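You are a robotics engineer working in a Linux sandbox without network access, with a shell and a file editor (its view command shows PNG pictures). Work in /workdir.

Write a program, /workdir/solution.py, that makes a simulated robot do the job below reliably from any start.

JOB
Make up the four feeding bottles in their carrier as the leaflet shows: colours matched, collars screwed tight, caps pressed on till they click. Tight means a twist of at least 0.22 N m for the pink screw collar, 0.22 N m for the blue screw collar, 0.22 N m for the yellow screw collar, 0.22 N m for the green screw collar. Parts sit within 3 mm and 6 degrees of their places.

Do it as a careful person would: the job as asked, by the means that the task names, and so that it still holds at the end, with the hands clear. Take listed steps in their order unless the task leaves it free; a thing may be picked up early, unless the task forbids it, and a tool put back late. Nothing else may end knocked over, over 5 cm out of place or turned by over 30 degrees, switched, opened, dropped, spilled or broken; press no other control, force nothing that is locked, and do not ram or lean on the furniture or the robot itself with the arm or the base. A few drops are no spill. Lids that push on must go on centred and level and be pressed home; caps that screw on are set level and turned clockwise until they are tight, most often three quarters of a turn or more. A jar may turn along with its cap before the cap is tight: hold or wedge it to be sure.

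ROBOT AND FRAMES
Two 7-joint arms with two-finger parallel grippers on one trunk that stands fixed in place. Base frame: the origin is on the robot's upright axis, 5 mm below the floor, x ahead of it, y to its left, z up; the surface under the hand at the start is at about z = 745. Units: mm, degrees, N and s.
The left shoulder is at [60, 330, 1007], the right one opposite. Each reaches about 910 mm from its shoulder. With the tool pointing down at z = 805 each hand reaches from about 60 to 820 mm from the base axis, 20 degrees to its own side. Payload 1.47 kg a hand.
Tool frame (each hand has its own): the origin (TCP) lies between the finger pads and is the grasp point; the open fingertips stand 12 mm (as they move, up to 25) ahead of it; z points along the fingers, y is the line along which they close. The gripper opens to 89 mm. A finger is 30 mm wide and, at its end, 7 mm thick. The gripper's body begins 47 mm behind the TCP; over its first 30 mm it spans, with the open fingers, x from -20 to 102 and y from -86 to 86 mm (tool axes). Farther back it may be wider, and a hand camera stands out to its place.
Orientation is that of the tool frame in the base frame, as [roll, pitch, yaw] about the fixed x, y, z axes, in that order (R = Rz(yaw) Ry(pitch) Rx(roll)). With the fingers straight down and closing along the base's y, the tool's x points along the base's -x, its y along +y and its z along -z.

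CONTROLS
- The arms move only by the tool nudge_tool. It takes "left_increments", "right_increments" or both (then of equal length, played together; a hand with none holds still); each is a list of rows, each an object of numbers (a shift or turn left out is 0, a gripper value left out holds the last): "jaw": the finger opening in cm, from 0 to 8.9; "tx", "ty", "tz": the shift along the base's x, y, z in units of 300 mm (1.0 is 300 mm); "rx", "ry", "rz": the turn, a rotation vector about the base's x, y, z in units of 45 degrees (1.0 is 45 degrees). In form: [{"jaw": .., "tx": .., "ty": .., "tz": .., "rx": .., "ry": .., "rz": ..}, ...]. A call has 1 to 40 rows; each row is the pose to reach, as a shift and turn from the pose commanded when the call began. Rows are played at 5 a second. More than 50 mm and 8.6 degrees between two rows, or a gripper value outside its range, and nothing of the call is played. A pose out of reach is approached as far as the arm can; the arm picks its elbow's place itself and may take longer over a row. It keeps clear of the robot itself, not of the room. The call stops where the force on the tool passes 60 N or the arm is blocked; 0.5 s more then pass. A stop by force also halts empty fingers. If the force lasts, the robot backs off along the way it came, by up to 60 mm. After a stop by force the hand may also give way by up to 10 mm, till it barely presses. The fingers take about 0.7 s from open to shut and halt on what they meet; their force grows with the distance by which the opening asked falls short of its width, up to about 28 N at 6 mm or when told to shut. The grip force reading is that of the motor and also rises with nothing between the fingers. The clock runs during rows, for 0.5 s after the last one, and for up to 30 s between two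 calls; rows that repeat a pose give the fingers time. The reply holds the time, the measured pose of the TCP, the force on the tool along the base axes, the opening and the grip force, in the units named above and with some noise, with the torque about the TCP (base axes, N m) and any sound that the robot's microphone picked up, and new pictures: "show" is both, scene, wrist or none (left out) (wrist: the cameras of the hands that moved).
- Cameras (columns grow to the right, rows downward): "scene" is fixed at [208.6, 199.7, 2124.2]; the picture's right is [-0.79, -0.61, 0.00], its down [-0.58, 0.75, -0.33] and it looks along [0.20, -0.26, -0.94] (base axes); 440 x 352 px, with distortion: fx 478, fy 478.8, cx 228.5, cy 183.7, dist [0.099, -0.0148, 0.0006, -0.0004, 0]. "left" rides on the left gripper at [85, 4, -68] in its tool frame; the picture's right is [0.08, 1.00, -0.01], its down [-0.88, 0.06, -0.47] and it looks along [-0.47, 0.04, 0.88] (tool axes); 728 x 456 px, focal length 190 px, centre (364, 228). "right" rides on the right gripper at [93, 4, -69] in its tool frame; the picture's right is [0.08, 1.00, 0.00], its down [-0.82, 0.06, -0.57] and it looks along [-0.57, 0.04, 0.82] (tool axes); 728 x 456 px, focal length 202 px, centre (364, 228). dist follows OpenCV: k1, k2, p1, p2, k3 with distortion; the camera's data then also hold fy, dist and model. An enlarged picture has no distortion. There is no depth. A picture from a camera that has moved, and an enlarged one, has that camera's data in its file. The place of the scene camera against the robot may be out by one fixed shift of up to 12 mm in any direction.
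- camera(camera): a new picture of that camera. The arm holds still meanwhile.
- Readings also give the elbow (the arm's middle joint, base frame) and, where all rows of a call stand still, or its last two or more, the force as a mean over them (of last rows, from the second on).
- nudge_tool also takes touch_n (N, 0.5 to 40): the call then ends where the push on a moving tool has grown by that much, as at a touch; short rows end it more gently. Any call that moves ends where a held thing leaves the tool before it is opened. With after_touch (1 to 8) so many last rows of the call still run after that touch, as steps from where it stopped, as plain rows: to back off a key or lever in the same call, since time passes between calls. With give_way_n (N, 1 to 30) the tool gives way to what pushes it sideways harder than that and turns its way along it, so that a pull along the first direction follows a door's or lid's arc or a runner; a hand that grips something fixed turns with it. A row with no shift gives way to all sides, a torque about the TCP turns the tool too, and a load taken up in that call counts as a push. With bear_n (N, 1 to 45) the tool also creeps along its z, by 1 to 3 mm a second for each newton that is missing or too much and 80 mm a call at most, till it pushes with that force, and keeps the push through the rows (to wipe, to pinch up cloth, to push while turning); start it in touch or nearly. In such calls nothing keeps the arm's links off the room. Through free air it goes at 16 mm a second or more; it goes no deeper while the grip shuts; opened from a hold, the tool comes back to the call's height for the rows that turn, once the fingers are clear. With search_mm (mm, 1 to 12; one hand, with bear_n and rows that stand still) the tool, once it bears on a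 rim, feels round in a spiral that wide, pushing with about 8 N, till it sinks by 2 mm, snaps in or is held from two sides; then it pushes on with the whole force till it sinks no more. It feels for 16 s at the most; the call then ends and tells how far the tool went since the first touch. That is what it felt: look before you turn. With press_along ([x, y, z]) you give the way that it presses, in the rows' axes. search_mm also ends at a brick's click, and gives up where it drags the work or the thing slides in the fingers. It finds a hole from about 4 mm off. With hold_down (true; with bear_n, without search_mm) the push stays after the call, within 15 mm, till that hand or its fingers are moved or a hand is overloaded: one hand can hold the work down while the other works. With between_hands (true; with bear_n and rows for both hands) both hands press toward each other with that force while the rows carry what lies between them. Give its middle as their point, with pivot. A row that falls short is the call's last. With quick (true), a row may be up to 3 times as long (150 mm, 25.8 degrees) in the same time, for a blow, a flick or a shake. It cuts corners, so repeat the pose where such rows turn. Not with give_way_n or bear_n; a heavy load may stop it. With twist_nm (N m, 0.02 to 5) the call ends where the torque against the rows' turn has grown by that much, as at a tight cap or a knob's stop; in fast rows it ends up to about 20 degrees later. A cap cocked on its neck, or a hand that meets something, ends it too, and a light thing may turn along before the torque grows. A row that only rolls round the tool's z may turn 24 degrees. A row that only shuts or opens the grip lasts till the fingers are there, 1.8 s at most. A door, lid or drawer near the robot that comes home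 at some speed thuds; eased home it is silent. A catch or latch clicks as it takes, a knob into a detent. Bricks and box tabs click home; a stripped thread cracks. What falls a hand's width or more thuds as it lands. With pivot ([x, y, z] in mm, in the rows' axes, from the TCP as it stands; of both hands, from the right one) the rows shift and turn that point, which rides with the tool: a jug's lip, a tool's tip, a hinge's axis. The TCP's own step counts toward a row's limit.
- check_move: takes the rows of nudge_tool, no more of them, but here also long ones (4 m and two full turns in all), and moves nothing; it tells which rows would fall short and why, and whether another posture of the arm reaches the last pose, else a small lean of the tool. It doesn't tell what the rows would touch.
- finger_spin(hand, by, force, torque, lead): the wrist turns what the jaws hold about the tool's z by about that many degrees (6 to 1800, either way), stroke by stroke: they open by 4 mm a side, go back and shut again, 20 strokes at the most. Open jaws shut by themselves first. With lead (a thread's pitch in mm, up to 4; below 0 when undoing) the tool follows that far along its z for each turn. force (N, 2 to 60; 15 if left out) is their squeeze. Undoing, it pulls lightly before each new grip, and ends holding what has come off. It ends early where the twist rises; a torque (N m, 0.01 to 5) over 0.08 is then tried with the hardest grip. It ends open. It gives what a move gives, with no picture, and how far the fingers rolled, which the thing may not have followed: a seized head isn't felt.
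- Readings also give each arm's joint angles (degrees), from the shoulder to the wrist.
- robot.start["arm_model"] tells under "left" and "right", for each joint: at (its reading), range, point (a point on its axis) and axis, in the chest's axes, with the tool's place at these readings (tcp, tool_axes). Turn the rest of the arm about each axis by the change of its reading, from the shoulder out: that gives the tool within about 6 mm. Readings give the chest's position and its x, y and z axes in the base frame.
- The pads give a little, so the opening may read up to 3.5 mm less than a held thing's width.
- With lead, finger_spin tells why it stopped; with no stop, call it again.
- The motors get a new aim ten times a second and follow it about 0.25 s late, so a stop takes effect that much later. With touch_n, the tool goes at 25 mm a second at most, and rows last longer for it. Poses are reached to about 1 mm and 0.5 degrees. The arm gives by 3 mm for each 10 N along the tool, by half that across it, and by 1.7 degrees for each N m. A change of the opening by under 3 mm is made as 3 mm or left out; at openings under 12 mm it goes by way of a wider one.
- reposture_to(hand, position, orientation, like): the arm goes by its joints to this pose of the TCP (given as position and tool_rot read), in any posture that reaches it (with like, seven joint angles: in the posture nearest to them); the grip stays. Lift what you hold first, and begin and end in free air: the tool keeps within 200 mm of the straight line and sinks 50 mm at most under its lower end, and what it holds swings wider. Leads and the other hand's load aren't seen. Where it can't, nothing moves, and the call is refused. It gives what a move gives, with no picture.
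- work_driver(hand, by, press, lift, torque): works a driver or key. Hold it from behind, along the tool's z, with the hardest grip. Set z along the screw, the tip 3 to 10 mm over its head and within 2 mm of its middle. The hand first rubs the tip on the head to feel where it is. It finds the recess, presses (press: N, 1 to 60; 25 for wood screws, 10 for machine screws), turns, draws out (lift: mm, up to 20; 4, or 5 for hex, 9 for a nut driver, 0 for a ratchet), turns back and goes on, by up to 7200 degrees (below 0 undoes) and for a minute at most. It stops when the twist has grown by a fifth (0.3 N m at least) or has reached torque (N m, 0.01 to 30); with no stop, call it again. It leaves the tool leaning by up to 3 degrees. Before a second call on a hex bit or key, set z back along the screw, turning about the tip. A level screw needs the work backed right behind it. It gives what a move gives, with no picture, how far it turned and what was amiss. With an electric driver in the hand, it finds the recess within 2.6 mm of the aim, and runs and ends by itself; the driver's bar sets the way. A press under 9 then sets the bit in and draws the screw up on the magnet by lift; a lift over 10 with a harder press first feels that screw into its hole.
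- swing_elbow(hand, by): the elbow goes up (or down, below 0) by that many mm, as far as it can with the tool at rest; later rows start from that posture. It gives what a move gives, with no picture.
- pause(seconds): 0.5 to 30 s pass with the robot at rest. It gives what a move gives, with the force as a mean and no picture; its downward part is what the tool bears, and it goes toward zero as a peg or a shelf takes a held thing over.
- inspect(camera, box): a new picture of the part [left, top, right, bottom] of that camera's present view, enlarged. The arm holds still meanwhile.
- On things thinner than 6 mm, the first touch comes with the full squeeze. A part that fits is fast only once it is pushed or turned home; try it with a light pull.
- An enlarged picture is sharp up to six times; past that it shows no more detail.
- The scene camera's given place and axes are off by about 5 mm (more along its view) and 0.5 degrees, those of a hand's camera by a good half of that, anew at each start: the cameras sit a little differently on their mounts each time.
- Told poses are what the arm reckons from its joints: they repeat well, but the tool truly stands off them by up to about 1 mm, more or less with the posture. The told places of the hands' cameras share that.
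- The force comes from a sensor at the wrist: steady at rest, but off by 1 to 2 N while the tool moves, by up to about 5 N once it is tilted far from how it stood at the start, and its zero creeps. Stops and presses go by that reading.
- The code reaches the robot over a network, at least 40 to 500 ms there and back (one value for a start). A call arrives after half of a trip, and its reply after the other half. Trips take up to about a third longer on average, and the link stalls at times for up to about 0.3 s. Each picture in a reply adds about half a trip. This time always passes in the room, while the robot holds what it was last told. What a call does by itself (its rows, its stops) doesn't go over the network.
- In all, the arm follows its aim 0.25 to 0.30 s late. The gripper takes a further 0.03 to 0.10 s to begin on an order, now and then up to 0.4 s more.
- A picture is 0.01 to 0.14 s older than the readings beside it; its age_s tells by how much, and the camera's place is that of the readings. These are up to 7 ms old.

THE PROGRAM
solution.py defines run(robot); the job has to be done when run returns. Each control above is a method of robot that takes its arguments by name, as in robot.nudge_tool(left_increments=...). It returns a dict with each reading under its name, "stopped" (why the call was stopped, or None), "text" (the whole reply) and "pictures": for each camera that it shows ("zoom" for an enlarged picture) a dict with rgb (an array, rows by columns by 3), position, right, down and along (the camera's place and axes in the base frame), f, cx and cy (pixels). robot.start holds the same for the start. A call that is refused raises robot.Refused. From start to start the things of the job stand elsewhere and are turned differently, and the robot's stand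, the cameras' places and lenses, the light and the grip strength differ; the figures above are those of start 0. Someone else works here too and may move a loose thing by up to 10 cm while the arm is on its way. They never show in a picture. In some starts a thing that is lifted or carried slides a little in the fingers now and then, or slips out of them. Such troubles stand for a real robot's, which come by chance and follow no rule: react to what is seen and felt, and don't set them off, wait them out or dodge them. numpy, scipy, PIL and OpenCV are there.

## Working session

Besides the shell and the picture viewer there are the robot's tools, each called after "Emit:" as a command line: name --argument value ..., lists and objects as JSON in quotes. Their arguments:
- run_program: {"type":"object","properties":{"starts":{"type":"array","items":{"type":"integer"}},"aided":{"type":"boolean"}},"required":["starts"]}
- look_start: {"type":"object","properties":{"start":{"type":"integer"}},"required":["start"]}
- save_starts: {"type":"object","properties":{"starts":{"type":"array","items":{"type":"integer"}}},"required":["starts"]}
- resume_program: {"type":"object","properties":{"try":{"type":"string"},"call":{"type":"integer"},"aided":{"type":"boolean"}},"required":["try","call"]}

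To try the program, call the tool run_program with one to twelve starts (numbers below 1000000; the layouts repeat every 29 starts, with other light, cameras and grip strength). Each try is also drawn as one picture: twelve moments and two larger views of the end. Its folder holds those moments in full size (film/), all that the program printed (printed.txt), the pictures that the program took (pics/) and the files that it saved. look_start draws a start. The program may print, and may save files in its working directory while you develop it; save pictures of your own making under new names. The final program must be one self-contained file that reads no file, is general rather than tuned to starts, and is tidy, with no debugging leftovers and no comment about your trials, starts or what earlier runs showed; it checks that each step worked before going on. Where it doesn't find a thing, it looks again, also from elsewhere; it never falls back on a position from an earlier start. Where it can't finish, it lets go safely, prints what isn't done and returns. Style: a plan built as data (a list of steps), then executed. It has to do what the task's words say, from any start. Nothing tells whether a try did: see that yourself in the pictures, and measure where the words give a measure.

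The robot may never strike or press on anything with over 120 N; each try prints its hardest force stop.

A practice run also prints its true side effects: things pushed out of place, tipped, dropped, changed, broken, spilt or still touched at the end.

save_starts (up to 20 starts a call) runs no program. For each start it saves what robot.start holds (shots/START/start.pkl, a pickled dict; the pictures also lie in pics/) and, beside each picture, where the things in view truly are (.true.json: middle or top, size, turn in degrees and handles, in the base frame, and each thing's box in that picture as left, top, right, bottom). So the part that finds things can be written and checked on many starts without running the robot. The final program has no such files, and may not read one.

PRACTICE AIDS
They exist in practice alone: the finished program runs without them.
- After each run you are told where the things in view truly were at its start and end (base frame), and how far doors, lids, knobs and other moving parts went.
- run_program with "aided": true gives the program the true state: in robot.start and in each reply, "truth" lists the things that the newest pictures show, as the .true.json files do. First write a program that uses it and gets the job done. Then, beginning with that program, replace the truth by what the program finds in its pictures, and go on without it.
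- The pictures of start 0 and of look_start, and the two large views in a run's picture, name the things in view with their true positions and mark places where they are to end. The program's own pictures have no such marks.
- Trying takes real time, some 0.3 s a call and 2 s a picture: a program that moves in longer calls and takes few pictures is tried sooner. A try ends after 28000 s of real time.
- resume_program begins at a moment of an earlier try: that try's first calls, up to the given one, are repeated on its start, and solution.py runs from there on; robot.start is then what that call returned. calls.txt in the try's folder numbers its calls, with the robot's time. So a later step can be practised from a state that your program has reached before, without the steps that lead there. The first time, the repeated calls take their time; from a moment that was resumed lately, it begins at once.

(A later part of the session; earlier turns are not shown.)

```bash
cd /workdir && wc -l dev/src/*.py dev/*.py
```

```text
    71 dev/src/a_head.py
   141 dev/src/b_parts.py
   316 dev/src/c_vision.py
    97 dev/src/d_kin.py
   126 dev/src/e_scene.py
   301 dev/src/f_hand.py
   634 dev/src/g_job.py
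    74 dev/base.py
     8 dev/build.py
    33 dev/c1.py
    28 dev/e1.py
    26 dev/e2.py
    33 dev/e3.py
    28 dev/e4.py
    14 dev/e5.py
    26 dev/e6.py
    51 dev/e7.py
    62 dev/e8.py
    58 dev/e9.py
    57 dev/f1.py
    24 dev/hooks.py
    56 dev/kin.py
    77 dev/load.py
    12 dev/mont.py
     6 dev/p0.py
    30 dev/rect.py
    22 dev/survey.py
    15 dev/t1.py
     6 dev/v1.py
    15 dev/v2.py
    15 dev/v3.py
     6 dev/v4.py
    22 dev/v5.py
     6 dev/v6.py
    25 dev/v7.py
    33 dev/v8.py
  2554 total
```

```bash
cd /workdir && cat dev/src/a_head.py dev/src/b_parts.py dev/src/d_kin.py
```

```text
"""Make up four feeding bottles in their carrier.

The hand cameras find the parts by matching the outlines of their known shapes. The parts are then
stacked in the leaflet's order; one hand holds each bottle while the other screws its collar tight,
and each cap is pressed until it clicks. Lengths are in mm, forces in N, twists in N m.
"""
from collections import Counter
from copy import copy
from dataclasses import dataclass, field, replace
from functools import lru_cache
from itertools import permutations, product

import cv2
import numpy as np
from scipy.optimize import least_squares, linear_sum_assignment
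from scipy.spatial import Delaunay, cKDTree
from scipy.spatial.transform import Rotation as Rot, Slerp

X, Y, Z = np.eye(3)


class Trouble(Exception):
    """A step did not work out."""


class Askew(Trouble):
    """A part was let go and is seen to sit badly; it can be taken again from there."""


# ---------------------------------------------------------------- geometry

def unit(v):
    v = np.asarray(v, float)
    return v / np.maximum(np.linalg.norm(v, axis=-1, keepdims=True), 1e-9)


def length(v):
    return np.linalg.norm(v, axis=-1)


def turn(axis, degrees):
    """Rotation matrix (or a stack of them) about an axis."""
    return Rot.from_rotvec(np.multiply.outer(np.radians(degrees), unit(axis))).as_matrix()


def angle(a, b):
    return np.degrees(np.arccos(np.clip(np.sum(unit(a) * unit(b), -1), -1, 1)))


def frame(z, y=(0.01, 1.0, 0.001)):
    """Axes (as columns) with the given z, and a y as near as can be to the given one."""
    x = unit(np.cross(y, z))
    return np.stack([x, np.cross(z, x), z], -1)


def leaning(tilt, heading):
    """Unit vectors that lean from the vertical by tilt toward heading (degrees)."""
    tilt, heading = np.broadcast_arrays(np.radians(tilt), np.radians(heading))
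    return np.stack([np.sin(tilt) * np.cos(heading), np.sin(tilt) * np.sin(heading), np.cos(tilt)], -1)


def along_line(corners, step):
    """Points at most a step apart along a line through the corners."""
    corners = np.asarray(corners, float)
    runs = [np.linspace(a, b, int(length(b - a) / step) + 1, endpoint=False) for a, b in zip(corners, corners[1:])]
    return np.vstack(runs + [corners[-1:]])


def grid(*axes):
    return np.stack(np.meshgrid(*axes, indexing="ij"), -1).reshape(-1, len(axes)).astype(float)


# ---------------------------------------------------------------- the parts

@dataclass(frozen=True)
class Kind:
    """A round part at its nominal size, with z measured from its foot."""
    name: str
    profile: tuple          # (radius, z) round its opaque cross-section, going up on the outside
    core: tuple             # (radius, z) of a circle that shows its colour from any side
    tilts: tuple = ()       # the tilts at which it can lie when it is not upright
    clear: tuple = ()       # (radius, z) up the outside of a see-through portion


BOTTLE = Kind("bottle", ((25.1, 0), (27.35, 2.5), (27.35, 46), (26.3, 46), (24.8, 4)), (26.5, 23), (90, 180),
              ((26.3, 46), (26.4, 85.5), (21.7, 94.5), (21.5, 110), (18.8, 110), (18.8, 100)))
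TUBE = Kind("tube", ((0, 0), (3.9, 0), (3.9, 56), (15.5, 56), (17.7, 58.5), (17.7, 61.6), (21.1, 61.6), (21.1, 63.8),
                     (10.9, 63.8), (10.9, 73.5), (9.1, 75.8), (0, 75.8)), (11, 63), (75, 86, 112, 135, 157, 180))
TEAT = Kind("teat", ((12, 0), (20.6, 0), (21.1, 3), (15.8, 3), (15.8, 16.2), (12, 20), (6, 25), (5.3, 27.5),
                     (5.9, 32.6), (4.5, 37.6), (0, 37.6), (0, 20), (12, 15)), (10, 8), (113, 180))
COLLAR = Kind("collar", ((22.7, 0), (27.3, 0), (27.3, 16), (23.7, 16), (23.7, 21.3), (22.4, 23.1),
                         (16.5, 23.1), (16.6, 22.4), (22.7, 20)), (23, 16), (90, 180))
CAP = Kind("cap", ((24.6, 0), (26.75, 0), (26.75, 17), (21.8, 37), (18.8, 41), (0, 41), (0, 39), (18, 39), (24.6, 17)),
           (14, 22), (90, 107, 180))
RING = Kind("ring", ((28.3, 0), (32.4, 0), (32.4, 25.5), (28.3, 24)), (30.3, 20))
POST = Kind("post", ((4.4, 0), (8, 0), (8, 30), (4.4, 30)), (7, 15))

HUES = {"pink": 340, "blue": 212, "green": 102, "yellow": 45, "latex": 33, "teal": 186}
COLOURS = ("pink", "blue", "green", "yellow")
PLATE, PITCH, TRAY_FLOOR, TRAY_RIM = 10, 46, 4, 12
CARRIER, TRAY, POSTS = (180, 180), (288, 269), ((102, 0), (34, -42))
LEAFLET, LEAFLET_LEAN = (400, 290), 27
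SEATS = {BOTTLE: 0, TUBE: 48.2, TEAT: 112, COLLAR: 104, CAP: 115}      # feet above the bottle's foot
TIGHT_SEAT, LEAD = 99, 4.0                                             # of the collar and its thread


@dataclass(eq=False)
class Part:
    kind: Kind
    foot: np.ndarray
    axis: np.ndarray
    size: float
    colour: str = None
    match: float = 0.0      # the share of its outline that the latest pictures showed

    def at(self, z):
        """The point of its axis at a nominal height above its foot."""
        return self.foot + self.axis * z * self.size

    @property
    def middle(self):
        return self.at(height(self.kind) / 2)

    @property
    def tilt(self):
        return angle(self.axis, Z)

    def cloud(self):
        return self.foot + skin(self.kind) * self.size @ frame(self.axis).T

    def moved(self, shift, lean=(0, 0)):
        """A copy shifted, and leant about its middle by two angles in degrees."""
        axis = unit(frame(self.axis) @ [*np.radians(lean), 1])
        return replace(self, foot=self.middle + shift - axis * length(self.middle - self.foot), axis=axis)

    def carried(self, p, R):
        """A copy turned by R and then shifted by p."""
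        return replace(self, foot=p + R @ self.foot, axis=R @ self.axis)

    def hides(self, points, eye):
        """Which points this part hides from an eye."""
        axes = frame(self.axis) / self.size
        return hidden(self.kind, (points - self.foot) @ axes, (eye - self.foot) @ axes)


def height(kind):
    return max(z for _, z in kind.profile + kind.clear)


def rest_height(kind, tilt):
    """Nominal height of a part's foot above the floor that it lies on at a tilt."""
    return -min(z * np.cos(np.radians(tilt)) - r * np.sin(np.radians(tilt)) for r, z in kind.profile + kind.clear)


def circle(radius, step):
    return leaning(90, np.linspace(0, 360, int(2 * np.pi * radius / step) + 1, endpoint=False))


@lru_cache(None)
def skin(kind):
    return np.vstack([circle(r, 3) * r + Z * z for line in (kind.profile, kind.clear) if line
                      for r, z in along_line(line, 3)])


@lru_cache(None)
def section(kind):
    """The opaque cross-section as a mask at four cells a millimetre, indexed by z and radius."""
    mask = np.zeros((500, 160), np.uint8)
    cv2.fillPoly(mask, [np.int32(np.round(np.array(kind.profile) * 4 + [0, 4]))], 1)
    return cv2.erode(mask, np.ones((3, 3))) > 0


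def hidden(kind, points, eye):
    """Which points lie behind a part as seen from an eye, all in the part's own frame."""
    rays = points[:, None] + unit(eye - points)[:, None] * np.arange(1, 130, 1.2)[:, None]
    z = np.clip(rays[..., 2] * 4 + 4.5, 0, 499).astype(int)
    r = np.minimum(np.hypot(rays[..., 0], rays[..., 1]) * 4 + 0.5, 159).astype(int)
    return section(kind)[z, r].any(1)


def outline(kind, eye):
    """Points and tangents of the rims and flanks that show to an eye at (x, 0, z) in the part's frame."""
    points, tangents = [], []
    for line in (kind.profile + kind.profile[:2], kind.clear):
        line = np.reshape(line, (-1, 2))
        for before, (r, z), after in zip(line, line[1:], line[2:]):
            runs = unit([(r, z) - before, after - (r, z)])
            ring = circle(r, 2)
            facing = np.outer(ring[:, 0] * eye[0] - r, runs[:, 1]) - runs[:, 0] * (eye[2] - z) > 0
            shows = facing.any(1) & (r > 0) & ((angle(*runs) > 50) | ~facing.all(1))
            points.append(ring[shows] * r + Z * z)
            tangents.append(np.cross(Z, ring[shows]))
            graze = (r + runs[0, 0] * (eye[2] - z) / (runs[0, 1] + 1e-9)) / (eye[0] + 1e-9)
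            for side in (1, -1) if abs(graze) < 0.97 else ():
                plane = np.array([[graze, side * np.sqrt(1 - graze ** 2), 0], Z])
                points.append(along_line([before, (r, z)], 1.5)[1:-1] @ plane)
                tangents.append(np.tile(runs[0] @ plane, (len(points[-1]), 1)))
    points, tangents = np.vstack(points), np.vstack(tangents)
    shown = ~hidden(kind, points, np.asarray(eye, float))
    return points[shown], tangents[shown]


@lru_cache(None)
def outlines(kind):
    """Forty outline points and tangents for every five degrees between the part's axis and the eye."""
    table = []
    for eye in leaning(np.arange(2.5, 185, 5), 0) * 350 + Z * height(kind) / 2:
        points, tangents = outline(kind, np.abs(eye) * [1, 0, np.sign(eye[2])])
        picks = np.linspace(0, len(points) - 1, 40).astype(int)
        table.append((points[picks], tangents[picks]))
    return np.float32(table)


# ---------------------------------------------------------------- the robot's own shape

class Chain:
    """Batched forward and inverse kinematics of one arm, from the robot's own arm model."""

    EASY = np.radians([0, 15, 0, 100, 0, 70, 0])

    def __init__(self, start, side):
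        model = start["arm_model"][side]
        chest, axes = np.array(start["chest position"]), np.array(start["chest axes"]).T
        self.zero = np.radians(model["at"])
        self.points = np.array(model["point"]) @ axes.T + chest
        self.axes = unit(np.array(model["axis"]) @ axes.T)
        self.tcp = axes @ model["tcp"] + chest
        self.tool = Rot.from_matrix(axes @ np.array(model["tool_axes"]).T).as_matrix()
        self.low, self.high = np.radians(np.array(model["range"]) + [12, -12]).T
        self.low[[3, 5]] = np.radians([45, -40])

    def forward(self, q):
        """TCP, tool axes, joint points and joint axes for rows of joint angles."""
        R, t = np.tile(np.eye(3), (len(q), 1, 1)), np.zeros((len(q), 3))
        points, axes = [], []
        for j in range(7):
            points.append(R @ self.points[j] + t)
            axes.append(R @ self.axes[j])
            R = R @ Rot.from_rotvec(np.outer(q[:, j] - self.zero[j], self.axes[j])).as_matrix()
            t = points[-1] - R @ self.points[j]
        return R @ self.tcp + t, R @ self.tool, np.stack(points, 1), np.stack(axes, 1)

    def solve(self, p, R, rounds=40):
        """Elbow-up postures for rows of tool poses, and a strain for each (infinite when out of reach)."""
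        wrist = p - 250 * R[:, :, 2] - self.points[0]
        q = np.tile(self.EASY, (len(p), 1))
        q[:, 0] = np.arctan2(wrist[:, 1], wrist[:, 0]) * np.sign(self.axes[0, 2])
        for i in range(rounds):
            at, tool, points, axes = self.forward(q)
            spin = Rot.from_matrix(R @ tool.transpose(0, 2, 1)).as_rotvec()
            error = np.hstack([(p - at) / 300, spin if i > 4 else np.cross(tool[:, :, 2], R[:, :, 2])])
            J = np.concatenate([np.cross(axes, at[:, None] - points) / 300, axes], 2)
            J = J * np.where((q <= self.low) | (q >= self.high), [0.3] * 6 + [1], 1.0)[..., None]
            ease = (self.EASY - q) * [0, 0, 0.3, 0, 0.03, 0.03, 0.02] * (i < rounds - 10)
            gram = J.transpose(0, 2, 1) @ J + 0.003 * np.eye(6)
            step = (J @ np.linalg.solve(gram, (error - np.einsum("nji,nj->ni", J, ease))[..., None]))[..., 0] + ease
            q += step / np.maximum(1, np.abs(step[:, :6]).max(1, keepdims=True) / 0.4)
            q[:, :6] = np.clip(q[:, :6], self.low[:6], self.high[:6])
            q[:, 6] = (q[:, 6] + np.pi) % (2 * np.pi) - np.pi
        reached = (length(error) < 0.01) & (np.abs(q[:, 6]) < self.high[6])
        return q, np.where(reached, (q - self.EASY) ** 2 @ [0.05, 0, 0.5, 0.3, 0.25, 0.15, 0.15], np.inf)


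def fingertip(opening):
    """How far the fingertips stand ahead of the TCP."""
    return float(np.interp(opening, [22, 44, 56, 70, 89], [24.8, 23.3, 21.4, 18.2, 12.0]))


def finger_balls(opening):
    """Balls (x, y, z, radius) in the tool frame that fill both fingers."""
    tip, y = fingertip(opening), opening / 2
    balls = np.vstack([grid(np.linspace(-12, 12, 5), [y + 3.5], [tip - 3, tip - 8], [3.5]),
                       grid([-9, 0, 9], [y + 6.5], tip - np.array([15, 25, 35, 44]), [6.5])])
    return np.vstack([balls, balls * [1, -1, 1, 1]])


def palm_balls(opening, camera):
    """Balls in the tool frame that fill the finger links, the gripper's body, its camera and the wrist."""
    knuckle = (opening / 2 + 12, fingertip(opening) - 48)
    bend = (np.interp(opening, [0, 20, 56, 89], [45, 54, 69, 80]), np.interp(opening, [20, 56, 89], [-46, -54, -65]))
    links = np.array([(0, y, z, 9) for y, z in along_line([knuckle, bend, (50, -80)], 13)])
    body = [grid([-15, 2, 19], [-40, -20, 0, 20, 40], [-56], [10.5]), grid([2], [-24, 0, 24], [-77], [30]),
            grid([0], [-15, 15], [-108, -135], [38]), grid([0], [0], [-170, -205, -245], [44]),
            grid([-44], [-9, 9], [-92, -109], [15]), [(*(camera + [7, 0, -13]), 21)],
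            [(*(camera / 2 + [22, 0, -66]), 13)]]
    return np.vstack([links, links * [1, -1, 1, 1], *body])


def arm_balls(chain, q):
    """Balls in the base frame along the forearm and around the wrist, for rows of joint angles."""
    _, _, points, axes = chain.forward(q)
    elbow, wrist = points[:, 3], points[:, 5]
    centres = [wrist + (elbow - wrist) * k for k in (0.17, 0.35, 0.55, 0.78, 1)]
    centres += [wrist + axes[:, 5] * k for k in (-35, 35)]
    return np.concatenate([np.stack(centres, 1), np.full((len(q), len(centres), 1), 58.0)], 2)


def carried(balls, p, R):
    """Tool-frame balls at rows of tool poses."""
    centres = p[:, None] + balls[:, :3] @ R.transpose(0, 2, 1)
    return np.concatenate([centres, np.broadcast_to(balls[:, 3:], (*centres.shape[:2], 1))], 2)


def gap_between(balls, others):
    """Least gap between each row of balls and one other set of balls."""
    a, b = balls[..., :3], others[:, :3]
    apart = np.sqrt(np.maximum((a ** 2).sum(-1)[..., None] + (b ** 2).sum(-1) - 2 * a @ b.T, 0))
    return (apart - balls[..., 3:] - others[:, 3]).min((-1, -2))
```

```bash
cd /workdir && cat dev/src/f_hand.py
```

```text
# ---------------------------------------------------------------- gripping and moving

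# Bands that the fingers may take: (z that the fingertips reach, z of the band's other end, radius, cost).
BANDS = {BOTTLE: ((64, 85, 26.4, 0), (26, 4, 27.35, 1)),
         TUBE: ((64.8, 73.5, 10.9, 0), (44, 20, 3.9, 0.5), (24, 4, 3.9, 0.8), (68, 56, 21.1, 1.5)),
         TEAT: ((5, 16, 15.8, 0), (8, -3, 21, 1)),
         COLLAR: ((3.5, 16, 27.3, 0), (13, 0, 27.3, 1)),
         CAP: ((4.5, 17, 26.75, 0), (14, 0, 26.75, 1)),
         RING: ((8, 25, 32.4, 0),)}
HOLDING_BANDS = ((56, 85, 26.4, 0), (44, 85, 26.4, 0))
SQUEEZE = {TEAT: 2.0, CAP: 3.0}     # how far the jaws may close on parts that a hard grip would put out of round
TILTS = (0, 12, -12, 22, -22, 32, -32, 45, -45, 58, -58, 70, -70, 82, -82)
SPINS = np.arange(0, 360, 10)
SPARE = 11                          # how much wider than a part the jaws open


@dataclass(eq=False)
class Grip:
    part: Part              # in the tool frame
    width: float
    cost: float = 0.0

    def pose(self, part, y):
        """The tool pose that has this grip on a part and closes as nearly as it can along y."""
        R = frame(np.broadcast_to(part.axis, np.shape(y)), y) @ frame(self.part.axis, Y).T
        return part.foot - R @ self.part.foot, R


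def grips(part, bands=None, tilts=TILTS):
    """Grips on a part; a tilted finger reaches just as deep with its corner as a straight one."""
    found = []
    for (tip, end, radius, cost), tilt in product(bands or BANDS[part.kind], tilts):
        side, slope, width = np.copysign(1, tilt), np.tan(np.radians(abs(tilt))) + 1e-9, 2 * radius * part.size
        inset = np.clip(0.17 * abs(end - tip) * (1 / slope - slope), -11, 15)
        reached = [-15 * side, 0, fingertip(width)] + inset * side * leaning(90 - tilt, 0)
        axis = np.sign(end - tip) * leaning(180 - tilt, 0)
        found.append(Grip(replace(part, foot=reached - axis * tip * part.size, axis=axis), width, cost + abs(tilt) / 60))
    return found


def pokes(part, z):
    """Grips that set the nearly shut fingertips on a part's axis at the height z."""
    return grips(part, ((z, z + 0.01, 7, 0),), TILTS[:7])


@dataclass(eq=False)
class Stance:
    """A hand's pose and posture for one grip."""
    hand: "Hand"
    grip: Grip
    p: np.ndarray
    R: np.ndarray
    q: np.ndarray
    spin: int
    cost: float

    def balls(self):
        return self.hand.balls(self.p[None], self.R[None], self.q[None], self.grip.width + SPARE)[0]


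class Hand:
    """One arm with its gripper and camera."""

    def __init__(self, robot, side):
        self.robot, self.side, self.sign = robot, side, 1 if side == "left" else -1
        self.chain, self.lens, self.held = Chain(robot.start, side), Lens(), None
        self.note(robot.start)
        self.aim = self.p, self.R
        self.picture = robot.start["pictures"][side]
        self.camera = (self.picture["position"] - self.p) @ self.R
        self.camera_axes = self.R.T @ np.array([self.picture[k] for k in ("right", "down", "along")]).T

    def note(self, reply):
        self.p, rpy, q, self.force, self.torque, self.opening, self.squeeze = (
            np.array(reply[f"{self.side}_{name}"], float)
            for name in ("position", "tool_rot", "joint angles", "force", "torque", "opening", "grip_force"))
        self.R, self.q = Rot.from_euler("xyz", rpy, degrees=True).as_matrix(), np.radians(q)
        self.heard = " ".join(line for line in reply["text"].splitlines() if line.startswith("heard"))
        told(self, reply)  #dev

    @property
    def load(self):
        return self.held.part.carried(self.p, self.R)

    def balls(self, p, R, q=None, opening=None):
        """The gripper as balls at rows of poses, and the arm too where its posture is given."""
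        opening = self.opening if opening is None else opening
        balls = carried(np.vstack([finger_balls(opening), palm_balls(opening, self.camera)]), p, R)
        return balls if q is None else np.concatenate([balls, arm_balls(self.chain, q)], 1)

    def body(self):
        return self.balls(self.p[None], self.R[None], self.q[None])[0]

    def play(self, poses, jaw=None, loaded=False, **stops):
        """Run through poses, one a row; tells whether the last was reached without a stop."""
        while poses:
            p, R = self.aim
            turns = Rot.from_matrix([pose[1] @ R.T for pose in poses[:40]]).as_rotvec(degrees=True)
            count = max(1, np.append(length(turns) > 110, True).argmax())
            rows = [dict(zip(("tx", "ty", "tz", "rx", "ry", "rz"), map(float, [*(pose[0] - p) / 300, *spin / 45])))
                    for pose, spin in zip(poses[:count], turns)]
            if jaw is not None:
                rows[0]["jaw"] = float(np.clip(jaw / 10, 0, 8.9))
            reply = self.robot.nudge_tool(**{f"{self.side}_increments": rows}, **stops)
            self.note(reply)
            (p, R), poses, jaw = poses[count - 1], poses[count:], None
            slip = Rot.from_matrix(self.R @ R.T).as_rotvec()
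            if reply["stopped"] or (not loaded and (length(self.p - p) > 4 or length(slip) > 0.04)):
                log("   short", self.side, p, self.p, np.degrees(length(slip)))  #dev
                self.aim = self.p, self.R
                return False
            trust = 0 if loaded else 0.25
            self.aim = p + trust * (self.p - p), Rot.from_rotvec(trust * slip).as_matrix() @ R
        return True

    def go(self, p, R=None, pace=35, **options):
        return self.play(paced([self.aim, (p, self.aim[1] if R is None else R)], pace), **options)

    def feel(self, p, R, way=Z, gently=10, touch=4.0):
        """Go to a pose against the given way, slowly at the last, until a touch; returns what is left to go."""
        slow = (p + way * np.clip((self.aim[0] - p) @ way, 0, gently), R)
        self.play(paced([self.aim, slow], 15) + paced([slow, (p, R)], 2.5), touch_n=touch)
        return (self.p - p) @ way

    def set_jaw(self, opening, **options):
        self.play([self.aim], jaw=opening, **options)

    def has(self, grip):
        """Whether the fingers' opening and force fit a grip."""
        soft = grip.part.kind in SQUEEZE
        return abs(self.opening - grip.width) < 4.5 and self.squeeze > (0.6 if soft else 8)

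    def reposture(self, p, R, q):
        log("   reposture", self.side, p, np.degrees(self.q), np.degrees(q))  #dev
        self.note(self.robot.reposture_to(hand=self.side, position=p.tolist(), like=np.degrees(q).tolist(),
                                          orientation=Rot.from_matrix(R).as_euler("xyz", degrees=True).tolist()))
        self.aim = self.p, self.R

    def look(self, points, margin, blinds):
        """An enlarged picture that takes in the points with a margin round them."""
        local = ((np.atleast_2d(points) - self.p) @ self.R - self.camera) @ self.camera_axes
        scale = self.picture["f"] / np.maximum(local[:, 2:], 30)
        pixels = local[:, :2] * scale + (self.picture["cx"], self.picture["cy"])
        size = np.array(self.picture["rgb"].shape[1::-1])
        low = np.clip((pixels - margin * scale).min(0), 0, size - 40)
        return self.zoom([*low, *np.clip((pixels + margin * scale).max(0), low + 40, size)], blinds)

    def zoom(self, box, blinds):
        reply = self.robot.inspect(camera=self.side, box=[int(edge) for edge in box])
        return View(reply["pictures"]["zoom"], self.lens, blinds)


def paced(poses, pace, degrees=7.0):
    """Rows along a path of poses, no more than pace mm and so many degrees apart."""
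    points, turns = np.array([pose[0] for pose in poses]), Rot.from_matrix([pose[1] for pose in poses])
    rows = np.maximum(length(np.diff(points, axis=0)) / pace, np.degrees((turns[1:] * turns[:-1].inv()).magnitude()) / degrees)
    clock = np.r_[0, np.cumsum(rows + 1e-6)]
    ticks = np.linspace(0, clock[-1], int(np.ceil(clock[-1])) + 1)[1:]
    return list(zip(np.array([np.interp(ticks, clock, c) for c in points.T]).T, Slerp(clock, turns)(ticks).as_matrix()))


def outward(hand, point, tilt):
    """Tool axes that point down, tilted away from the hand's shoulder, with the camera on the far side."""
    away = point - hand.chain.points[0]
    return turn(Z, np.degrees(np.arctan2(away[1], away[0]))) @ turn(Y, -tilt) @ np.diag([1.0, -1, -1])


def gaps(tree, balls):
    """Least gap between each row of balls and a cloud of points."""
    return (np.minimum(tree.query(balls[..., :3], distance_upper_bound=balls[..., 3].max() + 25)[0], 99) - balls[..., 3]).min(1)


class Arms:
    """Both hands, moved clear of the scene and of each other."""

    def __init__(self, robot):
        self.hands = [Hand(robot, side) for side in ("left", "right")]
        self.scene = None

    def other(self, hand):
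        return self.hands[hand is self.hands[0]]

    def home(self, hand):
        p = hand.chain.points[0] + [300, 210 * hand.sign, 20]
        R = outward(hand, p, 10)
        return p, R, hand.chain.solve(p[None], R[None])[0][0]

    def park(self, hand):
        p, R, q = self.home(hand)
        if length(hand.p - p) > 20:
            self.travel(hand, p, R, q)

    def look(self, hand, points, margin):
        return hand.look(points, margin, np.vstack([h.body() for h in self.hands]))

    def stances(self, hand, part, choices, own=(), aloft=False):
        """Every clear and reachable way for a hand to have one of the grips on a part, best first."""
        level = unit(np.cross(Z, part.axis)) if 5 < part.tilt < 175 else Y
        around, itself = self.scene.obstacles([part, *own]), cKDTree(np.vstack([p.cloud() for p in (part, *own)]))
        found = []
        for grip in choices:
            p, R = grip.pose(part, turn(part.axis, SPINS) @ level)
            wide = grip.width + SPARE
            fingers = carried(np.vstack([finger_balls(grip.width), finger_balls(wide)]), p, R)
            palm = carried(palm_balls(wide, hand.camera), p, R)
            above = np.minimum(*((b[..., 2] - b[..., 3] - self.scene.floor(b)).min(1) - spare
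                                 for b, spare in ((fingers, 1.5), (palm, 4))))
            fits = np.flatnonzero((above > 0) & (R[:, 2, 2] < 0.05))
            if len(fits):
                room = np.minimum(gaps(around, fingers[fits]), gaps(around, palm[fits]) - 2)
                room = np.minimum(room, 4 * gaps(itself, palm[fits]) - 4)
                found += [Stance(hand, grip, p[i], R[i], None, SPINS[i], 3 * np.exp(-gap / 3) + R[i, 2, 1] ** 2 * (not aloft))
                          for i, gap in zip(fits, room) if gap > 1]
        if not found:
            return []
        p, R = np.array([s.p for s in found]), np.array([s.R for s in found])
        q, strain = hand.chain.solve(p, R)
        if not aloft:
            raised = np.c_[p[:, :2], np.maximum(p[:, 2] + 60, self.scene.table + 225)]
            strain = np.maximum(strain, hand.chain.solve(raised, R)[1])
            idle = self.other(hand)
            parked = idle.balls(*(a[None] for a in self.home(idle)))[0]
            strain[gap_between(hand.balls(p, R, q)[:, -22:], parked[-22:]) < 50] = np.inf
        arm = arm_balls(hand.chain, q)
        strain[np.minimum(gaps(around, arm), (arm[..., 2] - arm[..., 3]).min(1) - self.scene.table) < 20] = np.inf
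        found = [replace(s, q=q[i], cost=s.cost + 0.6 * strain[i]) for i, s in enumerate(found) if strain[i] < np.inf]
        return sorted(found, key=lambda s: s.cost + s.grip.cost)

    def room(self, hand, p, R, around):
        """Clearance of a hand and its load at rows of poses."""
        balls = hand.balls(p, R, opening=hand.opening if hand.held else 70)
        if hand.held:
            points = hand.held.part.cloud()[::23]
            balls = np.concatenate([balls, carried(np.c_[points, np.full(len(points), 6.0)], p, R)], 1)
        return np.minimum(gaps(around, balls), gap_between(balls, self.other(hand).body()))

    def travel(self, hand, p, R, q=None, jaw=None):
        """Go straight up, across at a clear height with the wrist turning as its joints allow, and down."""
        q = hand.chain.solve(p[None], R[None])[0][0] if q is None else q
        share = np.linspace(0, 1, 25)[:, None]
        turns = hand.chain.forward(hand.q + share * (q - hand.q))[1]
        ends = Rot.from_matrix([hand.aim[1] @ turns[0].T, R @ turns[-1].T]).as_rotvec()
        turns = Rot.from_rotvec(ends[0] + share * (ends[1] - ends[0])).as_matrix() @ turns
        line = hand.aim[0] + share * (p - hand.aim[0])
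        line[:, 2] = line[:, 2].max()
        around = self.scene and self.scene.obstacles()
        while around and line[0, 2] < self.scene.table + 380 and self.room(hand, line, turns, around).min() < 12:
            line[:, 2] += 15
        rise, cross = paced([hand.aim, (line[0], turns[0])], 35), paced(list(zip(line, turns)), 42)
        sink = paced([cross[-1], (p, R)], 35)
        arrived = hand.play(rise + cross + sink + sink[-1:], jaw=jaw)
        self.check_load(hand)
        if not arrived:
            if hand.p[2] < line[0, 2] - 15:
                raise Trouble(f"the {hand.side} hand was held up on its way")
            hand.reposture(line[-1] + Z * 30, R, q)
            if not hand.go(p, R):
                raise Trouble(f"the {hand.side} hand did not reach its goal")
            self.check_load(hand)

    @staticmethod
    def check_load(hand):
        if hand.held and not (hand.squeeze > 0.6 and hand.opening > 4):
            name, hand.held = hand.held.part.kind.name, None
            raise Trouble(f"the {name} slipped out of the {hand.side} hand")

    def hover(self, stance, target, jaw=None):
        """Travel to a clear spot over a stance from which the camera sees a target past the fingers."""
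        hand, R = stance.hand, stance.R
        back = -unit((R[:, 0] + R[:, 2] * (R[2, 0] > 0)) * [1, 1, 0])
        offsets = grid(np.arange(30, 260, 10), np.arange(0, 121, 15))
        spots = (stance.p + offsets @ [Z, back])[np.argsort(offsets.sum(1), kind="stable")]
        sight = ((target - spots) @ R - hand.camera)[:, [0, 2]] @ [-1j, 1]
        fingers = (Z * 22 - hand.camera)[[0, 2]] @ [-1j, 1]
        tops = [part.cloud()[:, 2].max() for part in self.scene.loose if length(part.foot - target) < 200]
        good = ((np.degrees(np.angle(fingers / sight)) > 19) & (spots[:, 2] > max(tops + [target[2]]) + 40)
                & (self.room(hand, spots, np.broadcast_to(R, (len(spots), 3, 3)), self.scene.obstacles()) > 12))
        if hand.held:
            load = hand.held.part
            good &= ~load.hides((target - spots) @ R, hand.camera)
            good &= spots[:, 2] + (R @ load.foot)[2] > max([target[2]] + [p.at(height(p.kind))[2] for p in self.scene.stacked()]) + 14
        if not good.any():
            raise Trouble("there is no clear spot to look from")
        self.travel(hand, spots[good.argmax()], R, stance.q, jaw)

    def lower(self, hand, p, R, **options):
        """From a hover, go over a pose and feel the way down to it; returns the height that is left."""
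        if not hand.go(np.r_[p[:2], hand.aim[0][2]], R, pace=25):
            self.check_load(hand)
            raise Trouble(f"the {hand.side} hand did not get over its goal")
        left = hand.feel(p, R, **options)
        self.check_load(hand)
        return left

    def lift(self, hand, rise):
        start = hand.aim[0], hand.aim[1]
        clear, top = (start[0] + Z * min(rise, 36), start[1]), (start[0] + Z * rise, start[1])
        hand.play(paced([start, clear], 12) + paced([clear, top], 30))
        self.check_load(hand)
```

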